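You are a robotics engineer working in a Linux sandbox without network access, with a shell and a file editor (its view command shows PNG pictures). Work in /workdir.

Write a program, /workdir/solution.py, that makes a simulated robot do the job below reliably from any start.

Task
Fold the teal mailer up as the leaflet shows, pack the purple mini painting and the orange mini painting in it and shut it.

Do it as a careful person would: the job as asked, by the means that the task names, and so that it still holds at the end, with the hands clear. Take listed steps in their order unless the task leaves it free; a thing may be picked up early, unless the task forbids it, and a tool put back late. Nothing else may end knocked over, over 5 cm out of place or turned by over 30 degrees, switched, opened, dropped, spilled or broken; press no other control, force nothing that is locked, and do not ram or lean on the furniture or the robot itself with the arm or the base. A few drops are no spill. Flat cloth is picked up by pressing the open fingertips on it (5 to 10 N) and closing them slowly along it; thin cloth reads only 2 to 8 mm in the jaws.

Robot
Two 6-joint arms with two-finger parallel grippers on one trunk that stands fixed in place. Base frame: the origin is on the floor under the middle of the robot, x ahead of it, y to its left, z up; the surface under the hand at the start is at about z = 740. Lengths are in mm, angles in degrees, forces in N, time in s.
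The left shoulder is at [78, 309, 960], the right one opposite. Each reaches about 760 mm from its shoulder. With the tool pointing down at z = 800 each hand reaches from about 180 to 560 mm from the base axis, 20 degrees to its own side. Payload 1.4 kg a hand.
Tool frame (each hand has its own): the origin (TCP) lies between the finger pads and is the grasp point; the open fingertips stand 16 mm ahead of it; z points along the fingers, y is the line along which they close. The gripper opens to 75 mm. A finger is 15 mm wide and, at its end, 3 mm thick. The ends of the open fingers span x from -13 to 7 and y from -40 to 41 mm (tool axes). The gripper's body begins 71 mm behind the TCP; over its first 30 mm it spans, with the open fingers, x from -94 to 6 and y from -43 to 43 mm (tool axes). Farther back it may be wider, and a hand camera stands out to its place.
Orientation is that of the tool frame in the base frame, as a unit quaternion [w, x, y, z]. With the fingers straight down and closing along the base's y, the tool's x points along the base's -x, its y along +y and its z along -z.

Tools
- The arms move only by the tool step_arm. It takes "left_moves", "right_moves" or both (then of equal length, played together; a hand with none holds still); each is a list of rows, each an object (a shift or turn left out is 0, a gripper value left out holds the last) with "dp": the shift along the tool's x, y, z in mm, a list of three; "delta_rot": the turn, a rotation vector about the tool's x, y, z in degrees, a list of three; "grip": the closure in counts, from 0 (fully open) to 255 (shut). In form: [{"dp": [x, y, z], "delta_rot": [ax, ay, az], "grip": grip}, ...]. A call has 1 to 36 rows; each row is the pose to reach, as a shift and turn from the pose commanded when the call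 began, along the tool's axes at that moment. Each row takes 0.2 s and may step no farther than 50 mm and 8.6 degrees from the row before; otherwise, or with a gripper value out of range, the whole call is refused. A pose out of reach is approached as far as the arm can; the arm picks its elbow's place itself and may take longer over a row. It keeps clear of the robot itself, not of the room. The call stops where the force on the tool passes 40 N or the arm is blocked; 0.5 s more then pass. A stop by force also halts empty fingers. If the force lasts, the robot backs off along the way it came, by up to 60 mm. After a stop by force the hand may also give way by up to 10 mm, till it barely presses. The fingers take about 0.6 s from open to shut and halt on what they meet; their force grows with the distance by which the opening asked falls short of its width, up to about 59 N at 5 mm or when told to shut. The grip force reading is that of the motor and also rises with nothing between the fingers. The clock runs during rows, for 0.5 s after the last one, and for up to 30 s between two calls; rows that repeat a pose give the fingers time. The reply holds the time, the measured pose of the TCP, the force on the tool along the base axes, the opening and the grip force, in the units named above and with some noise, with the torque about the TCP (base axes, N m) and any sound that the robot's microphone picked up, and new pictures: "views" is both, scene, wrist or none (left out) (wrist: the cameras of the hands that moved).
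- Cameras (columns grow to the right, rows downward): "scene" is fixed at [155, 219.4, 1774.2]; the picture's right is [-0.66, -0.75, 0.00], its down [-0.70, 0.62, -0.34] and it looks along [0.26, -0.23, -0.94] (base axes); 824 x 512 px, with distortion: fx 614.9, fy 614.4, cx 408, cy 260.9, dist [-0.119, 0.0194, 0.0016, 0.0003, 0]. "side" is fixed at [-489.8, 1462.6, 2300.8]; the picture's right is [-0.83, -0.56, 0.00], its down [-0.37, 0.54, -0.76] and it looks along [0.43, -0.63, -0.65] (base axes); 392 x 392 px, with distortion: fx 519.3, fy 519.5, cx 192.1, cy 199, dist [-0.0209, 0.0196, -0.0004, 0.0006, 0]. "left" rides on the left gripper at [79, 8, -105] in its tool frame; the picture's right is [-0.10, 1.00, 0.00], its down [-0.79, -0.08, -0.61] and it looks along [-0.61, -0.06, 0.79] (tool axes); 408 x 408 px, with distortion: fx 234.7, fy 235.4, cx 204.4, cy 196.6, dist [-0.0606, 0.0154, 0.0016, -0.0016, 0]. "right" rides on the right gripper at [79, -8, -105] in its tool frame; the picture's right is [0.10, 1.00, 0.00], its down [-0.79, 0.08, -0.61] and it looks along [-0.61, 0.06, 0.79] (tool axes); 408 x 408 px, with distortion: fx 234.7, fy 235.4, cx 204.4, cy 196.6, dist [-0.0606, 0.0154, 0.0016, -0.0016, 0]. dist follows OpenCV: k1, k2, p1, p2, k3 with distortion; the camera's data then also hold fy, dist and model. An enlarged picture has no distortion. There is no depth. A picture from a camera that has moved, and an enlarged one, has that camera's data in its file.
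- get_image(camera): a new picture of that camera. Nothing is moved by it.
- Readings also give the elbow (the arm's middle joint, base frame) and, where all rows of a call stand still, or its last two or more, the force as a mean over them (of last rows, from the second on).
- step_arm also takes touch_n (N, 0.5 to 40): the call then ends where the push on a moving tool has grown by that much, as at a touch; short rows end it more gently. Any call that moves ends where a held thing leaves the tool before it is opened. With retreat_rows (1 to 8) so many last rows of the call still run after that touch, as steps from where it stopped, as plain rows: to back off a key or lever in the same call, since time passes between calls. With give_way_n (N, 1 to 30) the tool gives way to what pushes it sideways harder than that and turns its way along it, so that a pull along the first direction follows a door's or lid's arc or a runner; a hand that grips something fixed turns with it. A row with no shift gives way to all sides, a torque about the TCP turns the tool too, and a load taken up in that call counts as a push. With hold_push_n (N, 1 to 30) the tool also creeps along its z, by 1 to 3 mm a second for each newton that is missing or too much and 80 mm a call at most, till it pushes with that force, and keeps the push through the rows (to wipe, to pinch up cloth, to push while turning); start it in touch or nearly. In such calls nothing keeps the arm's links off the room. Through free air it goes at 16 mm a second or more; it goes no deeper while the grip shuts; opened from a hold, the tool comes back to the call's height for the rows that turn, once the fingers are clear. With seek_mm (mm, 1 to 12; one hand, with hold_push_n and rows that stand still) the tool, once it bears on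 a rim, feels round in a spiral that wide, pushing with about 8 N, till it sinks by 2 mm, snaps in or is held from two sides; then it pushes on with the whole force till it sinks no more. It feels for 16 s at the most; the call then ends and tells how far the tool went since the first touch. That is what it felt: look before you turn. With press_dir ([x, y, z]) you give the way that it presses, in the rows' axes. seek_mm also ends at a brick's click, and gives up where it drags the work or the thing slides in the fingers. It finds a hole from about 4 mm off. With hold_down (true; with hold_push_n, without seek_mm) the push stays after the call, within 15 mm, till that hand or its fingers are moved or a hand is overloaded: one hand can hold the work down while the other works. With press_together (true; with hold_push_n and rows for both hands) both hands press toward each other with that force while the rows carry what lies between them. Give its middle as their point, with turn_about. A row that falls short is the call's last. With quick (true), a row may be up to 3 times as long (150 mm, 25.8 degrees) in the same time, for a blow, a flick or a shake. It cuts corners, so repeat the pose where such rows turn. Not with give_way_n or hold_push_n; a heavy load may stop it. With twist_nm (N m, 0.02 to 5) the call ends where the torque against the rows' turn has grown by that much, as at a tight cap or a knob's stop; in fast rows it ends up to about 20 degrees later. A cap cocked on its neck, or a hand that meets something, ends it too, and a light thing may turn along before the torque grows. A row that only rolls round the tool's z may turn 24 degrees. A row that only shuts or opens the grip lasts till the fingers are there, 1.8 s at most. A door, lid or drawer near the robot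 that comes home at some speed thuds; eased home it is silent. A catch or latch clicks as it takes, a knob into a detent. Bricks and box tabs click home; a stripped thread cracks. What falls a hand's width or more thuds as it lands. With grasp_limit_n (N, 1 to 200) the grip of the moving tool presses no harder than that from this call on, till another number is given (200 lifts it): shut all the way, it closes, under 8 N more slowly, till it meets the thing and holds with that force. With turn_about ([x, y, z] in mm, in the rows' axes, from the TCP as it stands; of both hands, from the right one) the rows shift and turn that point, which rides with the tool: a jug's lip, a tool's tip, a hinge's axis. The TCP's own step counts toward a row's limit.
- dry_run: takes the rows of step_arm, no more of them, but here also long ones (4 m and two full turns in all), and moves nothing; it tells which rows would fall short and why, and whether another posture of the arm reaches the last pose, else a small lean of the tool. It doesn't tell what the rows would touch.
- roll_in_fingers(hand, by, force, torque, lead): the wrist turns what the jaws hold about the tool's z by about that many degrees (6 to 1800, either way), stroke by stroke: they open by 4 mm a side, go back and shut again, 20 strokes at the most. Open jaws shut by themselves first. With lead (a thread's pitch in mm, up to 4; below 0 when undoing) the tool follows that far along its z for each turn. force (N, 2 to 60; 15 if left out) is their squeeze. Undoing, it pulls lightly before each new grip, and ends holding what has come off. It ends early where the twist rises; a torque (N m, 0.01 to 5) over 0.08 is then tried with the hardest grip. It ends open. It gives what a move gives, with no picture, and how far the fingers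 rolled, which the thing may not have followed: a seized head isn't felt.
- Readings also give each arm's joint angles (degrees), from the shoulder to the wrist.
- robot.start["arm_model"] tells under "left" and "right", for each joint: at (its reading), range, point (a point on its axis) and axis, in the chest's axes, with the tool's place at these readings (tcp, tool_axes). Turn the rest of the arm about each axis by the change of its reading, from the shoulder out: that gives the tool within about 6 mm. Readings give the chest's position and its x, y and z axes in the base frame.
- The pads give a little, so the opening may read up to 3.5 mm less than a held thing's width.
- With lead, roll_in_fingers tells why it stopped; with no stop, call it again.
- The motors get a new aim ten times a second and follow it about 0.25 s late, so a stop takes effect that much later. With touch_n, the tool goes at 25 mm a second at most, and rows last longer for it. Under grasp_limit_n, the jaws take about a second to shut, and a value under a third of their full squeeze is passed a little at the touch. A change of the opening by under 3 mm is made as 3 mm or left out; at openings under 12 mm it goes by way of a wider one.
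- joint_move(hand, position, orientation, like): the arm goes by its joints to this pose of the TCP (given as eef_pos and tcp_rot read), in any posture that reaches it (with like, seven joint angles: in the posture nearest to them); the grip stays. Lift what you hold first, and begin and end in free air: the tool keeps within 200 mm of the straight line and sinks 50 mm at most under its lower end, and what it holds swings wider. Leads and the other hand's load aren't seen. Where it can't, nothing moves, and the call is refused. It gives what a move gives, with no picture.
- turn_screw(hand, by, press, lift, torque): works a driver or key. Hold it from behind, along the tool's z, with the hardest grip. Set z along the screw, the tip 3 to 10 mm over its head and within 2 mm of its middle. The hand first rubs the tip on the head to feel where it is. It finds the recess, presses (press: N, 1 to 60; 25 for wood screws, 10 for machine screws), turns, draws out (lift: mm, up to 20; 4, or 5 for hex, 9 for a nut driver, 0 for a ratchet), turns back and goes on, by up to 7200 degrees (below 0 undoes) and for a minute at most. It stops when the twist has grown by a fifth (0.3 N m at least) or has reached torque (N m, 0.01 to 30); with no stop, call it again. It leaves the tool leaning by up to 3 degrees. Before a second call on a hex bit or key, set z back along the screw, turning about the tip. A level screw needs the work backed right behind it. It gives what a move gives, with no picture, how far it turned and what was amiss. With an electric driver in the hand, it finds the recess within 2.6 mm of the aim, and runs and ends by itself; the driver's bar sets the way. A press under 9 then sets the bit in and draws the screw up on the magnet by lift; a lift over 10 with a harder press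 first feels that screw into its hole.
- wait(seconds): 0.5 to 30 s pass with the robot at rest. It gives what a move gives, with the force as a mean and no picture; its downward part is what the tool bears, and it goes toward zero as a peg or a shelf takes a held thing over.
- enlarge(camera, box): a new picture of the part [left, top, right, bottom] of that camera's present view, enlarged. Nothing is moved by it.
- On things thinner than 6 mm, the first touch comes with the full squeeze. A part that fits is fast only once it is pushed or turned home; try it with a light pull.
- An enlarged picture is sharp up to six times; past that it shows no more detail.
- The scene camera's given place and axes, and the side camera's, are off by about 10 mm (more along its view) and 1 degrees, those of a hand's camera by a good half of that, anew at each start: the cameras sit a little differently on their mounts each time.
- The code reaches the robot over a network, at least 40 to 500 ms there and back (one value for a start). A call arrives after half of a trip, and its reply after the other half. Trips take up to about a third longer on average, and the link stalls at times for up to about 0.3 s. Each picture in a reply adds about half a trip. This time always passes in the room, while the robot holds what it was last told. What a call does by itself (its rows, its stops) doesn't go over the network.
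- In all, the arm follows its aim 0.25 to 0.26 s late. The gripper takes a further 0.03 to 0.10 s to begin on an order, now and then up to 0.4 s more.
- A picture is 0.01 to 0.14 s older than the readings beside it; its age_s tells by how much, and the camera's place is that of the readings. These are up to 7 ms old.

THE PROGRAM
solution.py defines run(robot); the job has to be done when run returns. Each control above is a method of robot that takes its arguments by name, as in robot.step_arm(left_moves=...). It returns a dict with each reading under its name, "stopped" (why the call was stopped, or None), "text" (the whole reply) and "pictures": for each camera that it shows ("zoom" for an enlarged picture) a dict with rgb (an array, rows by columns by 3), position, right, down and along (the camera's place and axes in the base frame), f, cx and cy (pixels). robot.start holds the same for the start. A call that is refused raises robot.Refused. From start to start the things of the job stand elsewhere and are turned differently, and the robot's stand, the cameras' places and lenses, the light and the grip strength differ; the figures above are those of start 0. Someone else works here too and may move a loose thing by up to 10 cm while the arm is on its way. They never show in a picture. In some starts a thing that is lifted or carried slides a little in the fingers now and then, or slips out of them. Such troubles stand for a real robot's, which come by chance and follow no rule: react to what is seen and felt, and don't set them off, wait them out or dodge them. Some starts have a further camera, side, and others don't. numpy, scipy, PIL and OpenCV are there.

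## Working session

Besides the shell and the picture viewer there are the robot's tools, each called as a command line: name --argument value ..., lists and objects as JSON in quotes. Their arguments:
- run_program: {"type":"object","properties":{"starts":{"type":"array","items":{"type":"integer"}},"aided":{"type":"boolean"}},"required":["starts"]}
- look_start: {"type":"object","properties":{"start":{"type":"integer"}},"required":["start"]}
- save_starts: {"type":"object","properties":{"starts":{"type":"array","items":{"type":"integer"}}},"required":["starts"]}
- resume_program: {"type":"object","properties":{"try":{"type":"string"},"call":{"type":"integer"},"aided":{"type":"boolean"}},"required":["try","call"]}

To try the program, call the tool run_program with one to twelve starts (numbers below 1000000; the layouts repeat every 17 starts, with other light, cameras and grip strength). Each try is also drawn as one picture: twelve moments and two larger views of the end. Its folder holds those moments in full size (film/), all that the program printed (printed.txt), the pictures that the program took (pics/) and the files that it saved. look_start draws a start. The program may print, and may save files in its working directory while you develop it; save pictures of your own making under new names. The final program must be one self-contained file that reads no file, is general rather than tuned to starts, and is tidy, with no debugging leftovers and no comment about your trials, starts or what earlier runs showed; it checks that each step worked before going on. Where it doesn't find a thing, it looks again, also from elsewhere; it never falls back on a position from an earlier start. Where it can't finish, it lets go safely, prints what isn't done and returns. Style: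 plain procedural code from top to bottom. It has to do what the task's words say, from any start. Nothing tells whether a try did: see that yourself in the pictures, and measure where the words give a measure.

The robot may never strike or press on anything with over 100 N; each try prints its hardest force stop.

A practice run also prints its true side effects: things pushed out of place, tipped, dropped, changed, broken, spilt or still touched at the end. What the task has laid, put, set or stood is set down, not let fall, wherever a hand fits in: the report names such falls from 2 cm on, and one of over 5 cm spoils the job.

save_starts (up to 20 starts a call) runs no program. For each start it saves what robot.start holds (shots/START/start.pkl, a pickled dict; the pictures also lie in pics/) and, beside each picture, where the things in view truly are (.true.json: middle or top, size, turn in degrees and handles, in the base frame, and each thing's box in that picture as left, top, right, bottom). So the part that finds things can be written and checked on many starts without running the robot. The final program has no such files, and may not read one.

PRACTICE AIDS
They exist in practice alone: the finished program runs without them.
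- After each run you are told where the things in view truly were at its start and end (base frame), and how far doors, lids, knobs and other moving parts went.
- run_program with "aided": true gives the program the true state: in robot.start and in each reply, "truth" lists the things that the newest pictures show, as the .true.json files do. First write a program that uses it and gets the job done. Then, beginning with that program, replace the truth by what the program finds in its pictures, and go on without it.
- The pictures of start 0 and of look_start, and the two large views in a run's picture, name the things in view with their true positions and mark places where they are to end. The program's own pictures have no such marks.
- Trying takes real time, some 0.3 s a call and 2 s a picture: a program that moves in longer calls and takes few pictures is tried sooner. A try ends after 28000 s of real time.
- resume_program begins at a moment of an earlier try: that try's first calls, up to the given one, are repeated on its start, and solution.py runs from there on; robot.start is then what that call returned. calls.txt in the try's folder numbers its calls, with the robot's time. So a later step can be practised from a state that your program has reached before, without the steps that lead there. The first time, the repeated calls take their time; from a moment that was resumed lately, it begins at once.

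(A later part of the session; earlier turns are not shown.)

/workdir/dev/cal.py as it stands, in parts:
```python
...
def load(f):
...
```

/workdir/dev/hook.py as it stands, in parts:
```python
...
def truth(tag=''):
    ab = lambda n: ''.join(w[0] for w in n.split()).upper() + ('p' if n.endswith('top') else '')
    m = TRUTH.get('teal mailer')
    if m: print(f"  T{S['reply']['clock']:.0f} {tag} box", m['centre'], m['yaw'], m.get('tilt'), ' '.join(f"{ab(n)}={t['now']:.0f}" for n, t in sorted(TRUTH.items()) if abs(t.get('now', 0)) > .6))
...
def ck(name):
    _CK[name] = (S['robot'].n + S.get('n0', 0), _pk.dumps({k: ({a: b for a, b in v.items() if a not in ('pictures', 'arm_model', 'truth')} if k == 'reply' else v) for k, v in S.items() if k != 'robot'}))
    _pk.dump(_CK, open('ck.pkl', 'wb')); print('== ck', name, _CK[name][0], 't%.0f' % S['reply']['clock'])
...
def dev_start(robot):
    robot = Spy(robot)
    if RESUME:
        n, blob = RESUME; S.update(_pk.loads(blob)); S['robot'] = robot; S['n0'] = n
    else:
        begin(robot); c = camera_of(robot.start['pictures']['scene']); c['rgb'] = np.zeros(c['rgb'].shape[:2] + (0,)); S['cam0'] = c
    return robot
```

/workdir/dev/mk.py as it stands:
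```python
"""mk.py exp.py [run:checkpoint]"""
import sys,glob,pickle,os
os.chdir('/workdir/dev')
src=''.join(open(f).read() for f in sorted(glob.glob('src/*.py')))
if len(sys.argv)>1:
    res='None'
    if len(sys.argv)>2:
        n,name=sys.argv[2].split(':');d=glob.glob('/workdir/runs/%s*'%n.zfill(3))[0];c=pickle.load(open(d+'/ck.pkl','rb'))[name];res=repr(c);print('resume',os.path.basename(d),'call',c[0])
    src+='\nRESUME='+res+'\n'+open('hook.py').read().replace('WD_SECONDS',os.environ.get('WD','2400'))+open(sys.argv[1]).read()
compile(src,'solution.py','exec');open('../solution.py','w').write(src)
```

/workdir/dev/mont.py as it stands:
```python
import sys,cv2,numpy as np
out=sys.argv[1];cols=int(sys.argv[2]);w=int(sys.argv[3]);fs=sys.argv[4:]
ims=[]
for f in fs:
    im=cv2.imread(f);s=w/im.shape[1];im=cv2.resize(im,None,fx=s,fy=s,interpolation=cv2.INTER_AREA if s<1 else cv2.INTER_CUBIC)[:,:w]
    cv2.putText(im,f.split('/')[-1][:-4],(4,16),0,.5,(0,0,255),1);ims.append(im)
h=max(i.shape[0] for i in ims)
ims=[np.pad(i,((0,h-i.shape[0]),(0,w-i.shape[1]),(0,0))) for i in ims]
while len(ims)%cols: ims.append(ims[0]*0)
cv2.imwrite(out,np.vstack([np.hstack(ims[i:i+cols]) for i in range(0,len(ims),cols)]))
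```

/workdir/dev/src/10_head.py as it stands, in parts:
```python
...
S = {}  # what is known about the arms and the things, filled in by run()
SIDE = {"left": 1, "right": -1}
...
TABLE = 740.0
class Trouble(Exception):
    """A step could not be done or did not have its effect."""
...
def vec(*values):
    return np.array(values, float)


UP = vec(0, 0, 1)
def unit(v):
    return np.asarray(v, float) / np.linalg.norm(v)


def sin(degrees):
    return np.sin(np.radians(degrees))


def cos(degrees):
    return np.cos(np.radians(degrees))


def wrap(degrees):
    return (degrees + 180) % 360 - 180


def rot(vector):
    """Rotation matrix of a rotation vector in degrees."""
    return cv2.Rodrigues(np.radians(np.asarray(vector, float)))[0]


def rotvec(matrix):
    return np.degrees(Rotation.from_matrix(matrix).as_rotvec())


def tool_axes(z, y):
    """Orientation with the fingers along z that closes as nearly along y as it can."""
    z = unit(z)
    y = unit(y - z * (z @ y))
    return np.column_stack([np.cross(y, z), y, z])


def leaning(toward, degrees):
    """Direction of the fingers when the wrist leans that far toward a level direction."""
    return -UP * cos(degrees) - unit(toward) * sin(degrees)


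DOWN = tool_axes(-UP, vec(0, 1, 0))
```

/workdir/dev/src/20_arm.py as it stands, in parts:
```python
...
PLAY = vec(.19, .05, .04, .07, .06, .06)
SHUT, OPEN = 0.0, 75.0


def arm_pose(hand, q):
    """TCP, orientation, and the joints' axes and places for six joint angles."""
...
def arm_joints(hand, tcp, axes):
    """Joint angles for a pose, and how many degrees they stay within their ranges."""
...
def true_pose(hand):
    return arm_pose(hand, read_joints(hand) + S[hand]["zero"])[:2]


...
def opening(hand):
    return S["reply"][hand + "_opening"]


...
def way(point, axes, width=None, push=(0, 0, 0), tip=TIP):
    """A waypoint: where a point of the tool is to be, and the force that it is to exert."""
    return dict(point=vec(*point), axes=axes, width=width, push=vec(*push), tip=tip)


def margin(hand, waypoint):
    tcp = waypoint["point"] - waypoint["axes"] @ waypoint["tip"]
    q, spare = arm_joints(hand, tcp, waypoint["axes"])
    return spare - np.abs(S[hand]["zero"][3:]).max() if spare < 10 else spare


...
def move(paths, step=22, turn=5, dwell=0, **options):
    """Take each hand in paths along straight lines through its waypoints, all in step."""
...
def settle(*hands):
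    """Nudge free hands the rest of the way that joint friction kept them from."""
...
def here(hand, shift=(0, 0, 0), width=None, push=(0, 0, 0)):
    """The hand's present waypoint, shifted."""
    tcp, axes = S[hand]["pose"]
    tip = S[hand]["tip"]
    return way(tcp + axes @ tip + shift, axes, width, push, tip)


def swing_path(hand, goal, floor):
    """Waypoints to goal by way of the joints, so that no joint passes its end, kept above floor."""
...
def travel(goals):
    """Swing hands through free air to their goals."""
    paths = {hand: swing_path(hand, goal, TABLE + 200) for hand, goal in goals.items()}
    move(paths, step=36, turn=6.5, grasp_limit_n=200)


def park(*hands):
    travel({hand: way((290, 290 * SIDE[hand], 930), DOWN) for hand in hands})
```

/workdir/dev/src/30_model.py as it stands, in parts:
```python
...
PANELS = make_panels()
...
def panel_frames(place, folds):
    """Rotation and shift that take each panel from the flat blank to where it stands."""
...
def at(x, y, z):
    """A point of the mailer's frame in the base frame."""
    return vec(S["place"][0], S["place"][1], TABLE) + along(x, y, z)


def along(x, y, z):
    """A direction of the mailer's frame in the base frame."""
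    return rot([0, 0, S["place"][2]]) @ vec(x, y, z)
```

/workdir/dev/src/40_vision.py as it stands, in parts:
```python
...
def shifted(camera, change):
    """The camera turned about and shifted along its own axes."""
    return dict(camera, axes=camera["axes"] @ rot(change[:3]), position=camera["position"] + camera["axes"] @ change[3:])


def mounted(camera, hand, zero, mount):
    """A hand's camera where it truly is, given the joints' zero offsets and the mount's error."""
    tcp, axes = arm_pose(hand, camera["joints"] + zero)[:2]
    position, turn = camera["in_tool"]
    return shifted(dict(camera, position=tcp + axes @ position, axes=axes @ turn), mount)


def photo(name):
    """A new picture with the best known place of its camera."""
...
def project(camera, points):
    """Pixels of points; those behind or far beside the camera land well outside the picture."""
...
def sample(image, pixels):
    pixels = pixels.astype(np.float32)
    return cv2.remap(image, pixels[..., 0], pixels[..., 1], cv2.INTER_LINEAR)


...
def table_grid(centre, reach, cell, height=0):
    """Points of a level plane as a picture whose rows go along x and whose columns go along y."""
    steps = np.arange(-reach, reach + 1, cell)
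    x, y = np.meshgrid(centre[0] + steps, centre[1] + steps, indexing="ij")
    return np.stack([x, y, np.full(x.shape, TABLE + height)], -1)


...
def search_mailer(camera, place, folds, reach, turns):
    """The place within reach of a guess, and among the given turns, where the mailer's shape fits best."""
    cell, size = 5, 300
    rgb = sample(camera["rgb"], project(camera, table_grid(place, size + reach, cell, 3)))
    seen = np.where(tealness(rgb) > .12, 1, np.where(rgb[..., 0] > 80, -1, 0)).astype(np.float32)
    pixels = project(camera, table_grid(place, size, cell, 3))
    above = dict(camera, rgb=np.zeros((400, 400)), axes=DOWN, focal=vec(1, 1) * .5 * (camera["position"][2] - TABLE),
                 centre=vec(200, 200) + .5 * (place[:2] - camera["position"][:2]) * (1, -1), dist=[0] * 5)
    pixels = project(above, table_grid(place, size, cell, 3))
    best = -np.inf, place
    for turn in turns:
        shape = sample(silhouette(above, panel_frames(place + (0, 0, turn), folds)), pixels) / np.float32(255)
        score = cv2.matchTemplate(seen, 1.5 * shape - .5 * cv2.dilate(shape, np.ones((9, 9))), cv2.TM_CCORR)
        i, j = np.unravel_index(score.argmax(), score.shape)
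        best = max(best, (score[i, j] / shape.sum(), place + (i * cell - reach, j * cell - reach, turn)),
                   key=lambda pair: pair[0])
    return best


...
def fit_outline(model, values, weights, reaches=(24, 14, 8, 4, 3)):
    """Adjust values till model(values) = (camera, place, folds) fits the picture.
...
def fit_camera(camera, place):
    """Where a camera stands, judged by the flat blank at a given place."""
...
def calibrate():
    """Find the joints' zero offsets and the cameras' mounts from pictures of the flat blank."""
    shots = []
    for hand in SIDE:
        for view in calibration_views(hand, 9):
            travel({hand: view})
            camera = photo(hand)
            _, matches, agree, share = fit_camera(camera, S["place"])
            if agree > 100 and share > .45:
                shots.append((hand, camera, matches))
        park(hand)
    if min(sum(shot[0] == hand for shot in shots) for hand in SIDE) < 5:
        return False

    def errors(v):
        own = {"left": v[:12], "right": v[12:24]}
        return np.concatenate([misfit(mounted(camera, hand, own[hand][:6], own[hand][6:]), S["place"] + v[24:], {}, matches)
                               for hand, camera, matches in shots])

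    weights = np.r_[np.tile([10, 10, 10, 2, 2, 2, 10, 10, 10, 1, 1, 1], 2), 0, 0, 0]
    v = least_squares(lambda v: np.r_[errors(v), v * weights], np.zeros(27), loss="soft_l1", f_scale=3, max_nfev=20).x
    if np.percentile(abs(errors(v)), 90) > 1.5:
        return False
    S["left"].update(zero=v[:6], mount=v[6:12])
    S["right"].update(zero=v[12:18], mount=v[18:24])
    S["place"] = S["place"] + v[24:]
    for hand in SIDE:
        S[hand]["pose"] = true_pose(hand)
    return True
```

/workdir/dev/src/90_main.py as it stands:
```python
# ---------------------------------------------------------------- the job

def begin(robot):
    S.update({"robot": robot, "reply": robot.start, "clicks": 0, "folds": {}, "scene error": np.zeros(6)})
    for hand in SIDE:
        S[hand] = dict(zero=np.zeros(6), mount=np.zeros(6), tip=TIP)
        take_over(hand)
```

```bash
cd /workdir/dev; cat > clr.py <<'E'
import glob
exec(''.join(open(f).read() for f in sorted(glob.glob('/workdir/dev/src/*.py'))))
from scipy.spatial import cKDTree
np.set_printoptions(precision=0,suppress=True,linewidth=200)
def _box(x0,x1,y0,y1,z0,z1,s=5):
    g=np.stack(np.meshgrid(*[np.linspace(a,b,max(2,int((b-a)/s)+1)) for a,b in((x0,x1),(y0,y1),(z0,z1))],indexing='ij'),-1)
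    m=np.ones(g.shape[:3],bool);m[1:-1,1:-1,1:-1]=0;return g[m]
ZS=[-60,-50,-47,-40,-30,-20,-10,0,16]
_F=np.vstack([_box(np.interp(z,ZS,[-95,-95,-95,-73,-55,-42,-31,-20,-3]),7,0,np.interp(z,ZS,[23,23,21,17,13,9.5,7,5,2.5]),z,z,2.5) for z in np.arange(16,-60,-2.)])
def _caps(a,b,r):
    L=np.linalg.norm(b-a);d=(b-a)/L;u=unit(np.cross(d,vec(.3,.5,.8)));v=np.cross(d,u)
    return np.array([a+d*s+r*(u*cos(t)+v*sin(t)) for s in np.arange(0,L+1,8) for t in range(0,360,15)])
_B=np.vstack([_box(-95,7,-43,43,-84,-56),_caps(vec(-44,0,-84),vec(-44,0,-200),29),_box(-95,-70,-15,15,-105,-84)])
_C=np.vstack([_caps(vec(-16,0,-119),vec(75,0,-119),5),_box(72,99,-20,20,-132,-104)])
def cloud(h,w,width):
    R=w['axes'];p=w['point']-R@w['tip'];q,m=arm_joints(h,p,R);J=arm_pose(h,q)[3]
    f=np.vstack([_F+(0,width/2,0),(_F+(0,width/2,0))*(1,-1,1)])
    tipm=f[:,2]>6
    return {'tip':f[tipm]@R.T+p,'fin':f[~tipm]@R.T+p,'body':_B@R.T+p,'cam':_C@R.T+p,'arm':np.vstack([_caps(J[4]+unit(J[4]-J[3])*30,J[3],42),_caps(J[3],J[2],38)])},q,m
def pdist(P,name,fr):
    L=(P-fr[1])@fr[0];c=vec(*PANELS[name][3]);n=np.roll(c,-1,0);e=n-c
    t=np.clip((((L[:,None,:2]-c)*e).sum(2))/(e*e).sum(1),0,1);d=np.linalg.norm(L[:,None,:2]-c-t[...,None]*e,axis=2).min(1)
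    x,y=L[:,0,None],L[:,1,None]
    ins=(((c[:,1]>y)!=(n[:,1]>y))&(x<c[:,0]+(y-c[:,1])*e[:,0]/(e[:,1]+1e-9))).sum(1)%2==1
    return np.hypot(np.where(ins,0,d),np.maximum(abs(L[:,2]-1.5)-1.5,0)).min()
def ab(n): return ''.join(w[0] for w in n.split()).upper() if ' ' in n else n
def clear(tag,folds,lim=10,**hands):
    fr=panel_frames(S['place'],folds);out=[];cl={}
    for h,w in hands.items():
        c,q,m=cloud(h,w,w['width'] or 0);cl[h]=np.vstack(list(c.values()));o=[f'{h[0]} m{m:.0f}']
        if m<3: o.append(str(q))
        for part,P in c.items():
            if part!='tip' and P[:,2].min()-TABLE<lim and part!='fin' or part=='fin' and P[:,2].min()-TABLE<4: o.append(f'{part}/table {P[:,2].min()-TABLE:.0f}')
            if part=='tip': continue
            b=P[(P[:,2]>800)&(P[:,2]<930)]
            if len(b) and b[:,0].min()<175 and part!='arm': o.append(f'{part}/beam x{b[:,0].min():.0f}')
            Pn=P[np.linalg.norm(P-at(0,0,50),axis=1)<330]
            for n in fr:
                if not len(Pn): break
                d=pdist(Pn,n,fr[n])
                if d<(lim if part!='fin' else lim*.4): o.append(f'{part}/{ab(n)} {d:.0f}')
        if h=='right' and cl[h][:,1].min()<-390: o.append('ymin %.0f'%cl[h][:,1].min())
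        out.append(' '.join(o))
    if len(cl)==2:
        d=cKDTree(cl['left']).query(cl['right'])[0].min();out.append('hands %.0f'%d)
    print(tag,' | '.join(out))
S.update(place=vec(370,20,-90),left=dict(zero=np.zeros(6)),right=dict(zero=np.zeros(6)))
X,Y=vec(0,-1,0),vec(1,0,0)
E
cat > d1.py <<'E'
from clr import *
for xc in (310,370,430):
  S['place'][0]=xc;print('xc',xc)
  # notch pinch of the back wall with the right hand
  inner=at(79,56.5,1.5);outer=at(92,117,1.5);o=unit(outer-inner);w=60
  for s in (1,-1):
    R0=tool_axes(-UP,s*o);print(' s',s,'tool x',R0[:,0]*10)
    for a in (0,30,55):
      clear(f'  pinch {a}',{'back':a},right=way(inner,rot(X*a)@R0,w,tip=vec(2,-s*(w/2+1.5),16)))
E
python3 d1.py
```

```text
xc 310
 s 1 tool x [ 2. 10. -0.]
  pinch 0 r m-14 [ 30.  40.  15.  35.   0. 132.]
  pinch 30 r m-19 [ 39.  27.  46.  -7. -18. 137.]
  pinch 55 r m-17 [ 48.  38.  61. -53. -38. 135.] fin/table 2 fin/base 1 fin/RO 0 fin/RI 2
 s -1 tool x [ -2. -10.   0.]
  pinch 0 r m42
  pinch 30 r m61
  pinch 55 r m44 fin/base 1
xc 370
 s 1 tool x [ 2. 10. -0.]
  pinch 0 r m-10 [ 26.  49.  -3.  44.   0. 128.]
  pinch 30 r m-13 [ 33.  34.  33.  -3. -16. 131.]
  pinch 55 r m-9 [ 40.  41.  52. -50. -31. 127.] fin/table 2 fin/base 1 fin/RO 0 fin/RI 2
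 s -1 tool x [ -2. -10.   0.]
  pinch 0 r m31
  pinch 30 r m68
  pinch 55 r m50 fin/base 1
xc 430
 s 1 tool x [ 2. 10. -0.]
  pinch 0 r m-7 [ 23.  61. -26.  55.   0. 125.]
  pinch 30 r m-9 [ 28.  41.  19.   3. -14. 127.]
  pinch 55 r m-5 [ 33.  44.  40. -44. -27. 123.] fin/table 2 fin/base 1 fin/RO 0 fin/RI 2
 s -1 tool x [ -2. -10.   0.]
  pinch 0 r m-11 [ 31.  86. -76.  80.   0. -47.]
  pinch 30 r m67
  pinch 55 r m54 fin/base 1
```

```bash
cd /workdir; python3 dev/mont.py pics/m.png 5 330 $(ls runs/028_start11/pics/*_right.png | tail -9) runs/028_start11/pics/00[12]_scene.png
```

```text
(no output)
```

View /workdir/pics/m.png

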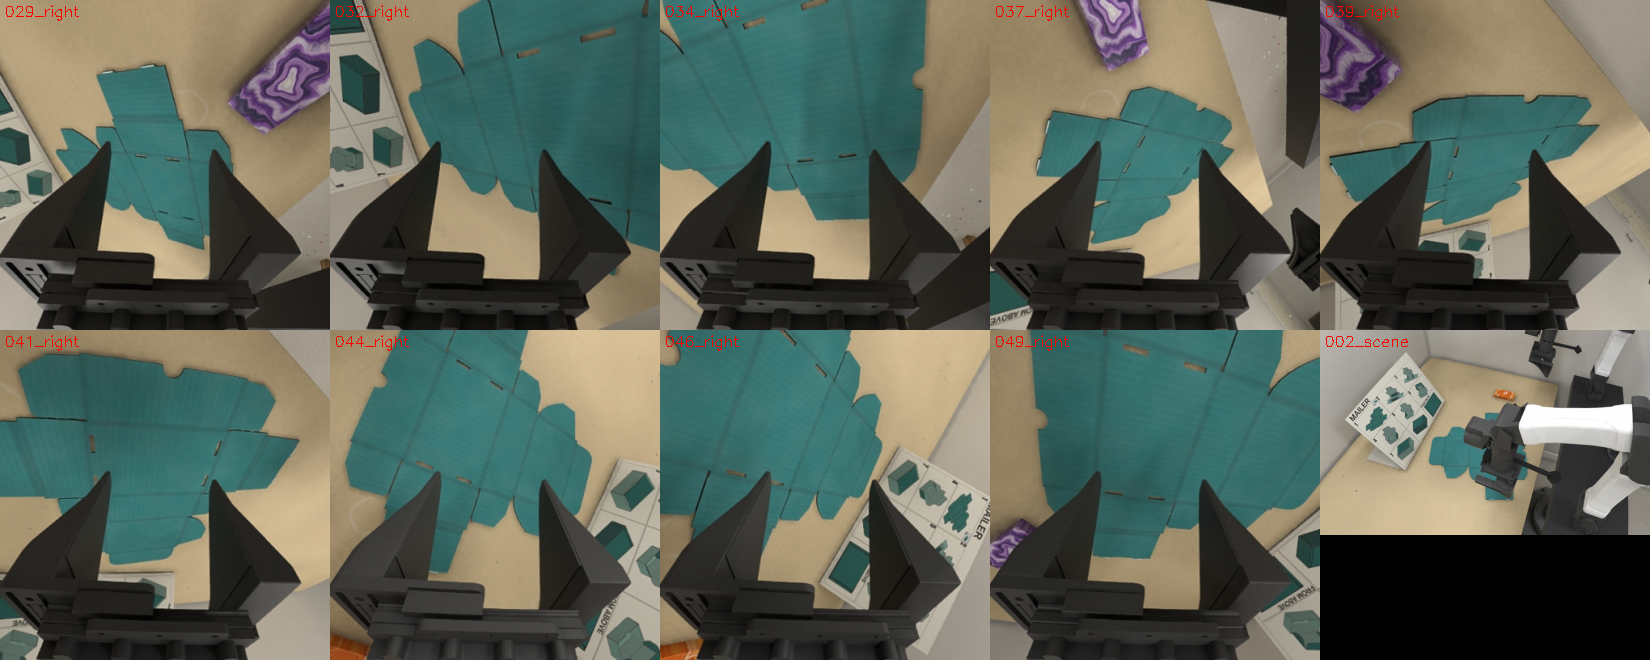

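```bash
cd /workdir/dev; cat > d2.py <<'E'
from clr import *
import json
for s in range(17):
    T={}
    for f in glob.glob(f'../shots/{s}/pics/*.true.json'):
        for t in json.load(open(f))['things']:
            if 'painting' in t['name']: T[t['name'][:6]]=t
    o=[]
    for n,t in sorted(T.items()):
        c=vec(*t['centre'][:2],745);best=None
        for k,(off,ty,tx) in enumerate(sorted([(of,ty,tx) for of in(0,15,-15) for ty in range(-30,31,5) for tx in range(-30,31,10)],key=lambda a:2*abs(a[1])+abs(a[2])+abs(a[0])*.5)):
            for fl in (0,180):
                R0=rot([0,0,t['yaw']+fl])@DOWN;R=R0@rot([ty,0,0])@rot([0,tx,0])
                if min(margin('right',way(c+R0[:,0]*off+UP*z,R)) for z in(0,40))>6: best=(off,ty,tx);break
            if best: break
        o.append(f"{n} {t['centre'][:2]} {t['yaw']} r{np.hypot(c[0]-60,c[1]+300):.0f} {best}")
    print(s,' | '.join(o))
E
python3 d2.py
```

```text
0 orange [457.0, -276.0] -26.0 r398 (0, 0, 0) | purple [296.0, -256.0] 50.0 r240 (0, 0, 0)
1 orange [385.0, -144.0] 16.0 r361 (0, 0, 0) | purple [255.0, -224.0] 115.0 r209 (0, 0, 0)
2 orange [576.0, -34.0] 76.0 r581 (15, 0, -30) | purple [333.0, -202.0] -55.0 r290 (0, 0, 0)
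3 orange [463.0, -170.0] 66.0 r423 (0, 0, 0) | purple [208.0, -163.0] -17.0 r202 (0, 0, 0)
4 orange [482.0, -229.0] 84.0 r428 (0, 0, 0) | purple [338.0, -314.0] -49.0 r278 (0, 0, 0)
5 orange [521.0, -201.0] 18.0 r472 (0, 0, 0) | purple [244.0, -334.0] 78.0 r187 (0, 0, 0)
6 orange [407.0, -123.0] 76.0 r390 (0, 0, 0) | purple [551.0, -137.0] 64.0 r517 (0, 0, -10)
7 orange [553.0, -90.0] 62.0 r536 (0, 0, -20) | purple [353.0, -182.0] -9.0 r316 (0, 0, 0)
8 orange [424.0, -203.0] 102.0 r377 (0, 0, 0) | purple [231.0, -116.0] 81.0 r251 (0, 0, 0)
9 orange [555.0, -47.0] -26.0 r556 (0, -10, -10) | purple [413.0, -178.0] -68.0 r373 (0, 0, 0)
10 orange [203.0, -148.0] -61.0 r209 (0, 0, 0) | purple [250.0, -315.0] -98.0 r191 (0, 0, 0)
11 orange [477.0, -279.0] 2.0 r418 (0, 0, 0) | purple [314.0, -186.0] -115.0 r278 (0, 0, 0)
12 orange [410.0, -179.0] 63.0 r370 (0, 0, 0) | purple [292.0, -189.0] 66.0 r257 (0, 0, 0)
13 orange [561.0, -176.0] 108.0 r516 (0, 0, 0) | purple [425.0, -284.0] -94.0 r365 (0, 0, 0)
14 orange [274.0, -7.0] 51.0 r363 (0, 0, 0) | purple [445.0, -45.0] -46.0 r462 (0, 0, 0)
15 orange [589.0, -198.0] 7.0 r539 (0, 0, -20) | purple [426.0, -284.0] -79.0 r366 (0, 0, 0)
16 orange [617.0, -93.0] 36.0 r594 (0, 0, -30) | purple [361.0, -220.0] 56.0 r311 (0, 0, 0)
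```

```bash
cd /workdir/dev/src; python3 - <<'E'
s=open('40_vision.py').read()
s=s.replace('''    pixels = project(camera, table_grid(place, size, cell, 3))
    above = dict(camera, rgb=np.zeros((400, 400)), axes=DOWN, focal=vec(1, 1) * .5 * (camera["position"][2] - TABLE),
                 centre=vec(200, 200) + .5 * (place[:2] - camera["position"][:2]) * (1, -1), dist=[0] * 5)
''','''    above = dict(camera, rgb=np.zeros((400, 400)), axes=DOWN, focal=vec(1, 1) * .5 * (camera["position"][2] - TABLE),
                 centre=vec(200, 200) + .5 * (place[:2] - camera["position"][:2]) * (1, -1), dist=[0] * 5)
''')
s=s.replace('''    """Find the joints' zero offsets and the cameras' mounts from pictures of the flat blank."""
    shots = []''','''    """Find the joints' zero offsets and the cameras' mounts from pictures of the flat blank.

    Returns the pictures, or none if they don't agree, as when the blank was moved meanwhile.
    """
    shots = []''')
s=s.replace('''for hand in SIDE) < 5:
        return False''','''for hand in SIDE) < 5:
        return []''').replace('''90) > 1.5:
        return False''','''90) > 1.5:
        return []''').replace('''        S[hand]["pose"] = true_pose(hand)
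    return True
''','''        S[hand]["pose"] = true_pose(hand)
    return [mounted(camera, hand, S[hand]["zero"], S[hand]["mount"]) for hand, camera, _ in shots]


def overviews():
    """Pictures from all three cameras, with the hands parked."""
    park("left", "right")
    return [photo(name) for name in ("left", "right", "scene")]


def find_blank():
    """Find the flat blank anywhere on the table."""
    for _ in range(3):
        found = [(*search_mailer(camera, vec(380, 100, 0), {}, 300, range(-180, 180, 6)), camera) for camera in overviews()]
        score, S["place"], _ = max(found, key=lambda entry: entry[0])
        if score > .5:
            return
        travel({hand: way((330, 160 * SIDE[hand], 960), DOWN, OPEN) for hand in SIDE})
    raise Trouble("the flat mailer was not found")


def measure_table(cameras):
    """The table's near edge, its right edge, and how far ahead it is free."""
    cell = 5
    grid = table_grid((450, -50), 600, cell)
    xs, ys = grid[:, 0, 0], grid[0, :, 1]
    blank = np.zeros(grid.shape[:2], np.uint8)
    for name, (axes, shift) in panel_frames(S["place"], {}).items():
        corners = np.pad(vec(*PANELS[name][3]), ((0, 0), (0, 1))) @ axes.T + shift
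        cv2.fillPoly(blank, [np.int32((corners[:, 1::-1] - (ys[0], xs[0])) / cell)], 1)
    beside = cv2.dilate(blank, np.ones((13, 13))) > cv2.dilate(blank, np.ones((7, 7)))
    free = blank > 0
    for camera in cameras:
        rgb = sample(camera["rgb"], project(camera, grid))
        tint = np.log((rgb[..., ::2] + 5) / (rgb[..., 1:2] + 5))
        lit = (rgb[..., 0] > 80) & (tint[..., 1] < -.1) & (tint[..., 0] > -.05)
        if (lit & beside).sum() > 50:
            free |= lit & (np.linalg.norm(tint - np.median(tint[lit & beside], 0), axis=-1) < .09)
    free = cv2.morphologyEx(free.astype(np.uint8), cv2.MORPH_CLOSE, np.ones((5, 5)))
    free = cv2.morphologyEx(free, cv2.MORPH_OPEN, np.ones((5, 5))) > 0
    middle = free[:, (ys > -130) & (ys < 190)]
    near = xs[np.argmax(middle.mean(1) > .3)]
    far = xs[np.argmax(((middle.mean(1) < .75) & (xs > 560)) | (xs > 850))]
    right = ys[np.argmax(free[(xs > near + 60) & (xs < 560)].mean(0) > .25)]
    S["table"] = dict(near=near, far=far, right=right)


def fit_mailer(camera, loose):
    """Fit the mailer's place and the loose folds to a picture; True if that explains it."""
    def model(v):
        return camera, v[:3], dict(S["folds"], **dict(zip(loose, v[3:])))

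    start = np.r_[S["place"], [S["folds"].get(name, 0) for name in loose]]
    values, _, agree, share = fit_outline(model, start, np.r_[.1, .1, .2, np.full(len(loose), .05)])
    if agree < 40 or share < .3:
        return False
    _, S["place"], S["folds"] = model(values)
    return True


def locate(hand, loose=()):
    """Bring the mailer's place up to date from a hand's camera, looking from elsewhere if need be."""
    camera = photo(hand)
    if fit_mailer(camera, loose):
        return
    last = S["place"]
    for camera in [camera, photo("scene")]:
        S["place"] = search_mailer(camera, last, S["folds"], 120, range(-40, 41, 5))[1]
        if fit_mailer(camera, loose):
            return
    S["place"] = last
    raise Trouble("the mailer was not found")


# ---------------------------------------------------------------- the paintings

PAINTING = vec(102, 51, 18)
CORNERS = vec(*[(x, y, z) for x in (-.5, .5) for y in (-.5, .5) for z in (0, 1)]) * PAINTING


def paint_mask(rgb, colour):
    red, green, blue = np.moveaxis(cv2.GaussianBlur(rgb, (0, 0), .7) + 8, -1, 0)
    if colour == "purple":
        return (blue > 1.13 * green) & (red > .98 * green) & (blue - green > 9)
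    return (red > 1.36 * green) & (red > 1.7 * blue) & (red > 70)


def see_painting(camera, colour, height=0):
    """Place (x, y, turn) of a painting that lies at a height, and its misfit in mm; None if not in view."""
    mask = paint_mask(camera["rgb"], colour).astype(np.uint8)
    grid = table_grid((400, -60), 480, 3, height + PAINTING[2] / 2)
    pixels = project(camera, grid)
    flat = cv2.morphologyEx(sample(mask, pixels), cv2.MORPH_CLOSE, np.ones((7, 7)))
    flat[grid[..., 0] < S["table"]["near"] - 60] = 0
    count, labels, stats, _ = cv2.connectedComponentsWithStats(flat)
    if count < 2 or stats[1:, 4].max() < 200:
        return None
    blob = labels == 1 + stats[1:, 4].argmax()
    (x, y), (first, second), turn = cv2.minAreaRect(grid[blob][:, :2].astype(np.float32))
    region = np.zeros_like(mask)
    cv2.fillConvexPoly(region, cv2.convexHull(np.int32(pixels[cv2.dilate(blob.astype(np.uint8), np.ones((5, 5))) > 0])), 1)
    ways = np.array([(cos(a), sin(a)) for a in range(0, 360, 10)]).T
    extent = (np.argwhere(mask & region)[:, ::-1] @ ways).max(0)
    scale = np.linalg.norm(camera["position"] - (x, y, TABLE)) / camera["focal"][0]

    def errors(v):
        corners = CORNERS @ rot([0, 0, v[2]]).T + (v[0], v[1], TABLE + height)
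        return ((project(camera, corners) @ ways).max(0) - extent) * scale

    fit = least_squares(errors, [x, y, turn if first > second else turn + 90], loss="soft_l1", f_scale=1.5)
    return fit.x, np.sqrt(np.mean(errors(fit.x) ** 2))


''')
open('40_vision.py','w').write(s)
s=open('20_arm.py').read()
s=s.replace('way((290, 290 * SIDE[hand], 930), DOWN) for','way((290, 260 * SIDE[hand], 960), rot(-25 * SIDE[hand] * UP) @ rot([0, -5, 0]) @ DOWN, OPEN) for')
open('20_arm.py','w').write(s)
E
cat > 50_handle.py <<'E'
def find_painting(colour):
    """Look for a painting from more and more places till it is seen whole."""
    stands = [None, (340, -200, 0), (420, -120, 0), (300, -280, -20), (330, -60, 20), (440, -260, 0)]
    partly = []
    for stand in stands:
        if stand:
            travel({"right": way((*stand[:2], 930), rot(stand[2] * UP) @ rot([0, -4, 0]) @ DOWN, OPEN)})
        for name in ("right", "scene"):
            seen = see_painting(photo(name), colour)
            if seen and seen[1] < 5:
                return seen[0]
            partly += [seen] if seen else []
    if not partly:
        raise Trouble("the %s painting was not found" % colour)
    return min(partly, key=lambda seen: seen[1])[0]


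def painting_grasp(place, level=False):
    """The least slanted waypoint that takes a painting across its width, or None."""
    slants = [(0, 0)] if level else sorted(((a, b) for a in range(-15, 16, 5) for b in range(-35, 36, 5)),
                                           key=lambda slant: 3 * abs(slant[0]) + abs(slant[1]))
    for slant in slants:
        options = [way((place[0], place[1], TABLE + 5), rot(UP * (place[2] + flip)) @ DOWN @ rot([*slant, 0]), 68)
                   for flip in (0, 180)]
        options = [w for w in options if clear_of_robot(w)]
        if options:
            best = max(options, key=lambda w: margin("right", w))
            if min(margin("right", raised(best, z)) for z in (0, 70)) > 4:
                return best
    return None


def take_painting(colour, level=False):
    """Grip a painting where it lies. Returns its place and the grasp."""
    for _ in range(4):
        place = find_painting(colour)
        grasp = painting_grasp(place, level) or painting_grasp(place)
        if grasp is None:
            raise Trouble("the %s painting is out of reach" % colour)
        travel({"right": raised(grasp, 70)})
        seen = see_painting(photo("right"), colour)
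        if not seen or seen[1] > 4 or np.linalg.norm(seen[0][:2] - place[:2]) > 25:
            park("right")
            continue
        place = seen[0]
        grasp = painting_grasp(place, level) or painting_grasp(place) or grasp
        travel({"right": raised(grasp, 40)})
        move({"right": [raised(grasp, 24)]})
        settle("right")
        move({"right": [grasp]}, step=8)
        move({"right": [dict(grasp, width=SHUT)]}, dwell=4, grasp_limit_n=GRIP)
        if holds_painting():
            return place, grasp
        move({"right": [dict(grasp, width=OPEN), raised(grasp, 70)]}, grasp_limit_n=200)
        park("right")
    raise Trouble("the %s painting could not be gripped" % colour)


def holds_painting():
    return abs(opening("right") - PAINTING[1] + 1) < 5


def set_aside(colour):
    """Lay a painting by the table's right edge, clear of the folding and where it can be gripped upright."""
    aside = max(-335, S["table"]["right"] + 80)
    for _ in range(4):
        place = find_painting(colour)
        inmost = (CORNERS @ rot([0, 0, place[2]]).T)[:, 1].max() + place[1]
        if inmost < aside + 40 and painting_grasp(place, level=True):
            S[colour] = place
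            return
        other = find_painting("orange" if colour == "purple" else "purple")
        place, grasp = take_painting(colour)
        spots = [vec(x, aside) for x in range(int(max(280, S["table"]["near"] + 70)), 521, 10)]
        spot = max(spots, key=lambda s: min(np.linalg.norm(s - other[:2]), 135) - .01 * abs(s[0] - 520 * (colour == "orange")))
        goals = [dict(grasp, point=vec(*spot, TABLE + 5), axes=rot(UP * (flip - place[2])) @ grasp["axes"], width=SHUT)
                 for flip in (0, 180)]
        goal = max(goals, key=lambda w: margin("right", w))
        move({"right": [here("right", 24 * UP)]})
        move({"right": swing_path("right", raised(goal, 24), TABLE + 200)}, step=20, turn=5)
        if holds_painting():
            move({"right": [dict(goal, push=-1.5 * UP)]}, step=6)
        move({"right": [here("right", width=70)]}, dwell=2, grasp_limit_n=200)
        move({"right": [here("right", 70 * UP)]})
        park("right")
    raise Trouble("the %s painting could not be set aside" % colour)


# ---------------------------------------------------------------- sliding the blank

# Pairs of inside corners of the blank's outline that two fingertips can steer it by.
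CORNER_PAIRS = [((-101, 123), (101, 123)), ((-144, -64), (144, 64)), ((-144, 64), (144, -64)),
                ((-101, 123), (144, -64)), ((101, 123), (-144, -64))]


def on_blank(place, x, y):
    return vec(place[0], place[1], TABLE) + rot([0, 0, place[2]]) @ vec(x, y, 0)


def slide_path(start, goal, count=12):
    """Places from start to goal that keep the blank short of the table's far limit."""
    outline = np.vstack([panel[3] for panel in PANELS.values()])
    first, last = on_blank(start, 0, 55), on_blank(goal, 0, 55)
    path = []
    for part in np.linspace(0, 1, count + 1):
        turn = start[2] + wrap(goal[2] - start[2]) * part
        x, y, _ = first + (last - first) * part - rot([0, 0, turn]) @ vec(0, 55, 0)
        farthest = x + (outline @ vec(cos(turn), -sin(turn))).max()
        path.append(vec(x - max(0, farthest - S["table"]["far"] + 10) * (0 < part < 1), y, turn))
    return path


def fingertip_track(hand, corner, path):
    """Waypoints of a shut hand that stays in a corner of the blank for as much of a path as it can."""
    best = []
    for lean in (15, 25, 35, 45):
        track = []
        for place in path:
            point = on_blank(place, *corner)
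            inward = unit((vec(60, 420 * SIDE[hand], 0) - point) * (1, 1, 0))
            w = way(point, tool_axes(leaning(inward, lean), np.cross(UP, -inward)), SHUT)
            if min(margin(hand, w), margin(hand, raised(w, 40))) < 4 or point[0] < S["table"]["near"] + 12 or not clear_of_robot(w):
                break
            track.append(w)
        best = max(best, track, key=len)
    return best


def slide_blank(goal, pairs):
    """Steer the blank to a place with a fingertip of each hand in a corner of its outline."""
    for _ in range(6):
        if np.linalg.norm(S["place"][:2] - goal[:2]) < 12 and abs(wrap(S["place"][2] - goal[2])) < 3:
            return
        path = slide_path(S["place"], goal)
        options = []
        for pair in pairs:
            for corners in (pair, pair[::-1]):
                tracks = {hand: fingertip_track(hand, corner, path) for hand, corner in zip(SIDE, corners)}
                apart = [(a["point"] - b["point"])[1] > 40 for a, b in zip(*tracks.values())]
                options.append(((apart + [False]).index(False), tracks))
        count, tracks = max(options, key=lambda option: option[0])
        if count < 2:
            raise Trouble("no corners of the blank can be reached")
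        before = S["place"]
        travel({hand: raised(tracks[hand][0], 50) for hand in SIDE})
        locate("right")
        if np.linalg.norm(S["place"] - before) > 4:
            continue
        move({hand: [raised(tracks[hand][0], 10)] for hand in SIDE})
        settle(*SIDE)
        move({hand: [dict(tracks[hand][0], push=-3 * UP)] for hand in SIDE}, step=4)
        move({hand: [dict(b, push=-3 * UP + 1.5 * unit(b["point"] - a["point"])) for a, b in zip(track, track[1:count])]
              for hand, track in tracks.items()}, step=10)
        move({hand: [here(hand, push=-UP), here(hand, 60 * UP)] for hand in SIDE}, step=12)
        S["place"] = path[count - 1]
        locate("right")
    raise Trouble("the blank could not be slid into place")


E
python3 - <<'E'
s=open('20_arm.py').read()
s=s.replace('''def margin(hand''','''def raised(waypoint, height):
    return dict(waypoint, point=waypoint["point"] + height * UP)


def clear_of_robot(waypoint):
    """Whether the hand's wrist and camera stay in front of the beam that carries the arms."""
    tcp = waypoint["point"] - waypoint["axes"] @ waypoint["tip"]
    return min((tcp + waypoint["axes"] @ vec(*part))[0] - radius
               for part, radius in (((-44, 0, -166), 45), ((85, 0, -118), 20))) > 135


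def margin(hand''')
s=s.replace('SHUT, OPEN = 0.0, 75.0\n','SHUT, OPEN = 0.0, 75.0\nGRIP = 20\n')
open('20_arm.py','w').write(s)
E
cat >> 90_main.py <<'E'


def survey():
    """Find the blank, calibrate the arms and cameras on it, and measure the table."""
    for _ in range(3):
        find_blank()
        cameras = calibrate()
        if cameras:
            break
    else:
        raise Trouble("the arms could not be calibrated")
    left, right, scene = overviews()
    fitted, _, agree, _ = fit_camera(scene, S["place"])
    if agree > 60:
        S["scene error"] = np.r_[rotvec(scene["axes"].T @ fitted["axes"]), (fitted["position"] - scene["position"]) @ scene["axes"]]
    measure_table(cameras + [left, right, shifted(scene, S["scene error"])])


def work_place():
    """Where the blank is folded: front wall to the robot, all of it on the table and clear of the far things."""
    table = S["table"]
    x = max(min(350, table["far"] - 295), table["near"] + 132)
    return vec(x, max(-335, table["right"] + 80) + 355, -90)
E
cat > ../x1.py <<'E'
def run(robot):
    dev_start(robot)
    survey();print(S['place'],S['table'],S['scene error'],work_place());truth()
    for h in SIDE: print(S[h]['zero'],S[h]['mount'])
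    ck('cal')
    for c in ('purple','orange'): set_aside(c);print(c,S[c])
    ck('aside')
    global locate
    l0=locate
    def locate(*a,**k): l0(*a,**k);print('  loc',S['place']);truth()
    slide_blank(work_place(),CORNER_PAIRS);locate('left')
    ck('placed')
E
cd ..; python3 mk.py x1.py
```

```text
(no output)
```

run_program --starts '[11]' --aided true

```text
start 11: the program ran to its end; ended at 199 s after 137 calls; force stops 0; side effects: none; picture: runs/029_start11/film.png
truly, at the start (base frame, mm): teal mailer middle [405.0, 61.0, 741.0], turned -70.0 degrees; purple mini painting middle [314.0, -186.0, 749.0], turned -115.0 degrees; teal mailer inside top [409.0, 62.0, 743.0], turned -70.0 degrees; orange mini painting middle [477.0, -279.0, 749.0], turned 2.0 degrees; teal mailer left front ear middle [285.0, 134.0, 741.0], turned to -0.0 degrees (shut 90.0, open 0.0); teal mailer front wall middle [323.0, 30.0, 741.0], turned to 0.0 degrees (shut 90.0, open 0.0); teal mailer left outer wall middle [363.0, 173.0, 741.0], turned to -0.0 degrees (shut 90.0, open 0.0); teal mailer left wall top middle [351.0, 206.0, 741.0], turned to 0.0 degrees (shut 90.0, open 0.0); teal mailer right front ear middle [362.0, -72.0, 741.0], turned to -0.0 degrees (shut 90.0, open 0.0); teal mailer left inner wall middle [339.0, 238.0, 741.0], turned to 0.0 degrees (shut 90.0, open 0.0); teal mailer right inner wall middle [471.0, -117.0, 741.0], turned to 0.0 degrees (shut 90.0, open 0.0); teal mailer left back ear middle [448.0, 194.0, 741.0], turned to 0.0 degrees (shut 90.0, open 0.0); teal mailer right wall top middle [459.0, -84.0, 741.0], turned to 0.0 degrees (shut 90.0, open 0.0); teal mailer back wall middle [488.0, 91.0, 741.0],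 turned to -0.0 degrees (shut 90.0, open 0.0); teal mailer right outer wall middle [447.0, -52.0, 741.0], turned to -0.0 degrees (shut 90.0, open 0.0); teal mailer right back ear middle [524.0, -12.0, 741.0], turned to 0.0 degrees (shut 90.0, open 0.0)
truly, at the end (base frame, mm): teal mailer middle [345.0, 22.0, 742.0], turned -92.0 degrees; purple mini painting middle [278.0, -337.0, 749.0], turned 179.0 degrees; teal mailer inside top [349.0, 22.0, 743.0], turned -92.0 degrees; orange mini painting middle [498.0, -341.0, 749.0], turned -1.0 degrees; teal mailer left back ear middle [435.0, 130.0, 742.0], turned to 0.0 degrees (shut 90.0, open 0.0); teal mailer right back ear middle [429.0, -90.0, 742.0], turned to 0.0 degrees (shut 90.0, open 0.0); teal mailer left lid wing middle [523.0, 117.0, 742.0], turned to -0.0 degrees (shut 90.0, open 0.0); teal mailer right lid wing middle [517.0, -83.0, 742.0], turned to 0.0 degrees (shut 90.0, open 0.0); teal mailer back wall middle [433.0, 20.0, 742.0], turned to -0.0 degrees (shut 90.0, open 0.0); teal mailer lid middle [520.0, 17.0, 742.0], turned to 0.0 degrees (shut 90.0, open 0.0); teal mailer right outer wall middle [342.0, -98.0, 742.0], turned to -0.0 degrees (shut 90.0, open 0.0); teal mailer left outer wall middle [349.0, 142.0, 742.0], turned to 0.0 degrees (shut 90.0, open 0.0); teal mailer right wall top middle [341.0, -133.0, 742.0], turned to 0.0 degrees (shut 90.0, open 0.0); teal mailer left wall top middle [349.0, 177.0, 742.0], turned to 0.0 degrees (shut 90.0, open 0.0); teal mailer right inner wall middle [340.0, -167.0, 742.0], turned to 0.0 degrees (shut 90.0, open 0.0); teal mailer left inner wall middle [350.0, 211.0, 742.0], turned to -0.0 degrees (shut 90.0, open 0.0)
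truly, parts that move: teal mailer left front ear turns from 90 (shut) to 0 (open) degrees: -0 at the start, -0 to -0 on the way, -0 at the end; teal mailer front wall turns from 90 (shut) to 0 (open) degrees: 0 at the start, 0 to 0 on the way, 0 at the end; teal mailer left outer wall turns from 90 (shut) to 0 (open) degrees: -0 at the start, -0 to -0 on the way, 0 at the end; teal mailer left wall top turns from 90 (shut) to 0 (open) degrees: 0 at the start, 0 to 0 on the way, 0 at the end; teal mailer right front ear turns from 90 (shut) to 0 (open) degrees: -0 at the start, -0 to -0 on the way, -0 at the end; teal mailer left inner wall turns from 90 (shut) to 0 (open) degrees: 0 at the start, 0 to 0 on the way, -0 at the end; teal mailer right inner wall turns from 90 (shut) to 0 (open) degrees: 0 at the start, 0 to 0 on the way, 0 at the end; teal mailer left back ear turns from 90 (shut) to 0 (open) degrees: 0 at the start, 0 to 0 on the way, 0 at the end
[411.4  67.4 -68.7] {'near': np.float64(225.0), 'far': np.float64(750.0), 'right': np.float64(-490.0)} [  0.8  -0.3  -1.1 -10.7  20.6  -7.4] [357.  20. -90.]
  T78  box [405.0, 61.0, 741.0] -70.0 0 
[ 1.  -0.8  0.1 -1.2  0.2  2.2] [ 0.1 -0.5 -0.1 -5.  -3.5 -1.9]
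[ 0.6 -0.5 -0.5 -2.9  0.3 -3.1] [ 0.3  0.  -0.1  4.1 -3.8  2.3]
== ck cal 46 t78
purple [ 293.3 -334.4   -1.6]
orange [ 512.2 -334.   180.7]
== ck aside 96 t140
  loc [411.6  66.6 -68.9]
  T145  box [405.0, 61.0, 741.0] -70.0 0 
  loc [357.9  39.1 -90.2]
  T159  box [351.0, 35.0, 742.0] -91.0 0 
  loc [359.   39.5 -90. ]
  T161  box [351.0, 35.0, 742.0] -91.0 0 
  loc [356.4  33.4 -92.2]
  T172  box [348.0, 29.0, 742.0] -93.0 0 
  loc [355.4  32.9 -92.1]
  T174  box [348.0, 29.0, 742.0] -93.0 0 
  loc [353.3  33.1 -92.2]
  T185  box [346.0, 29.0, 742.0] -93.0 0 
  loc [353.6  33.  -92.2]
  T187  box [346.0, 29.0, 742.0] -93.0 0 
  loc [353.2  26.9 -90.5]
  T198  box [345.0, 22.0, 742.0] -92.0 0 
  loc [353.9  27.3 -90.7]
  T198  box [345.0, 22.0, 742.0] -92.0 0 
== ck placed 137 t198
```

```bash
cd /workdir/dev; cat > d3.py <<'E'
from clr import *
def hw(h,x,y,z,az,lean,roll,w=0):
    o=along(cos(az),sin(az),0);R=tool_axes(leaning(o,lean),np.cross(UP,o))
    return way(at(x,y,z),R@rot([0,0,roll]),w)
if __name__=='__main__':
  for xc in (300,350,420):
    S['place'][0]=xc;res=[]
    for az in (160,180,195,210,225):
      for lean in (45,52,58):
        for roll in range(-180,180,15):
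          for (x,y) in ((-30,-35),(-60,-35),(-60,-10)):
            w=hw('left',x,y,3,az,lean,roll)
            if margin('left',w)<4 or not clear_of_robot(w): continue
            c=cloud('left',w,0)[0];P=np.vstack([c[k][::3] for k in('fin','body','cam','arm')])
            if min(c[k][:,2].min() for k in ('body','cam','arm'))<TABLE+6 or c['fin'][:,2].min()<TABLE+4: continue
            L=(P-at(0,56.5,1.5))@rot([0,0,-90]);r=np.hypot(L[:,1],L[:,2]);th=np.degrees(np.arctan2(L[:,2],L[:,1]));ax=abs(L[:,0])
            half=np.interp(r,[0,45,60,66,77,97,111,146,165,166,228,229],[139,139,114,88,106,124,133,133,80,80,74,-1])
            hard=(ax<np.where(r<228,80,-1))
            res.append((round(th[ax<half].min()),round(th[hard].min()),x,y,az,lean,roll))
    res.sort(reverse=True);print(xc,res[:9])
E
python3 d3.py
```

```text
300 [(137, 137, -30, -35, 195, 52, -90), (134, 135, -30, -35, 195, 52, -105), (133, 140, -60, -35, 195, 52, -120), (133, 135, -30, -35, 195, 52, -120), (132, 139, -60, -35, 195, 45, -105), (132, 133, -30, -35, 195, 52, -135), (132, 133, -60, -35, 195, 52, -135), (132, 132, -30, -35, 195, 45, -105), (131, 131, -60, -35, 210, 45, -135)]
350 [(142, 146, -60, -35, 225, 52, -90), (142, 144, -60, -35, 225, 52, -105), (142, 142, -30, -35, 225, 52, -90), (142, 142, -30, -35, 225, 52, -105), (141, 142, -60, -35, 225, 45, -75), (140, 148, -60, -35, 210, 52, -90), (140, 140, -30, -35, 225, 52, -120), (140, 140, -30, -35, 210, 52, -90), (140, 140, -60, -35, 225, 52, -120)]
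420 [(142, 146, -60, -35, 225, 52, -90), (142, 144, -60, -35, 225, 52, -105), (142, 142, -30, -35, 225, 52, -90), (142, 142, -30, -35, 225, 52, -105), (141, 142, -60, -35, 225, 45, -75), (140, 148, -60, -35, 210, 52, -90), (140, 140, -30, -35, 225, 52, -120), (140, 140, -30, -35, 210, 52, -90), (140, 140, -60, -35, 225, 52, -120)]
```

```bash
cd /workdir/dev; cat > d4.py <<'E'
from d3 import *
for xc in (345,430):
  S['place'][0]=xc;res=[]
  for h in SIDE:
    for x in (-70,-35,35,70):
      for s in (1,-1):
        for tilt in (-30,-15,0,15,30):
          o=along(0,-1,0);R0=tool_axes(leaning(along(1,0,0),tilt),s*o);best=-1
          for a in range(-5,60,5):
            w=way(at(x,-56.5,1.5),rot(along(-a,0,0))@R0,60,tip=vec(2,-s*31.5,16))
            if margin(h,w)<3: break
            best=a
          res.append((best,h[0],x,s,tilt))
  res.sort(reverse=True);print(xc,res[:14])
E
python3 d4.py
```

```text
345 [(55, 'r', 70, 1, 30), (55, 'r', 35, 1, 30), (55, 'r', -35, 1, 30), (55, 'r', -70, 1, 30), (55, 'l', 70, -1, -30), (55, 'l', 35, -1, -30), (55, 'l', -35, -1, -30), (55, 'l', -70, -1, -30), (50, 'r', 70, 1, 15), (50, 'r', 35, 1, 15), (50, 'l', -35, -1, -15), (50, 'l', -70, -1, -15), (45, 'r', -35, 1, 15), (45, 'l', 70, -1, -15)]
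430 [(50, 'l', -70, 1, -30), (45, 'r', 70, 1, 30), (45, 'r', 35, 1, 30), (45, 'l', -35, -1, -30), (45, 'l', -70, 1, -15), (45, 'l', -70, -1, -30), (40, 'r', -35, 1, 30), (40, 'l', 70, -1, -30), (40, 'l', 35, -1, -30), (35, 'r', 70, 1, 15), (35, 'r', 35, 1, 15), (35, 'r', -70, 1, 30), (35, 'l', -35, -1, -15), (35, 'l', -70, -1, -15)]
```

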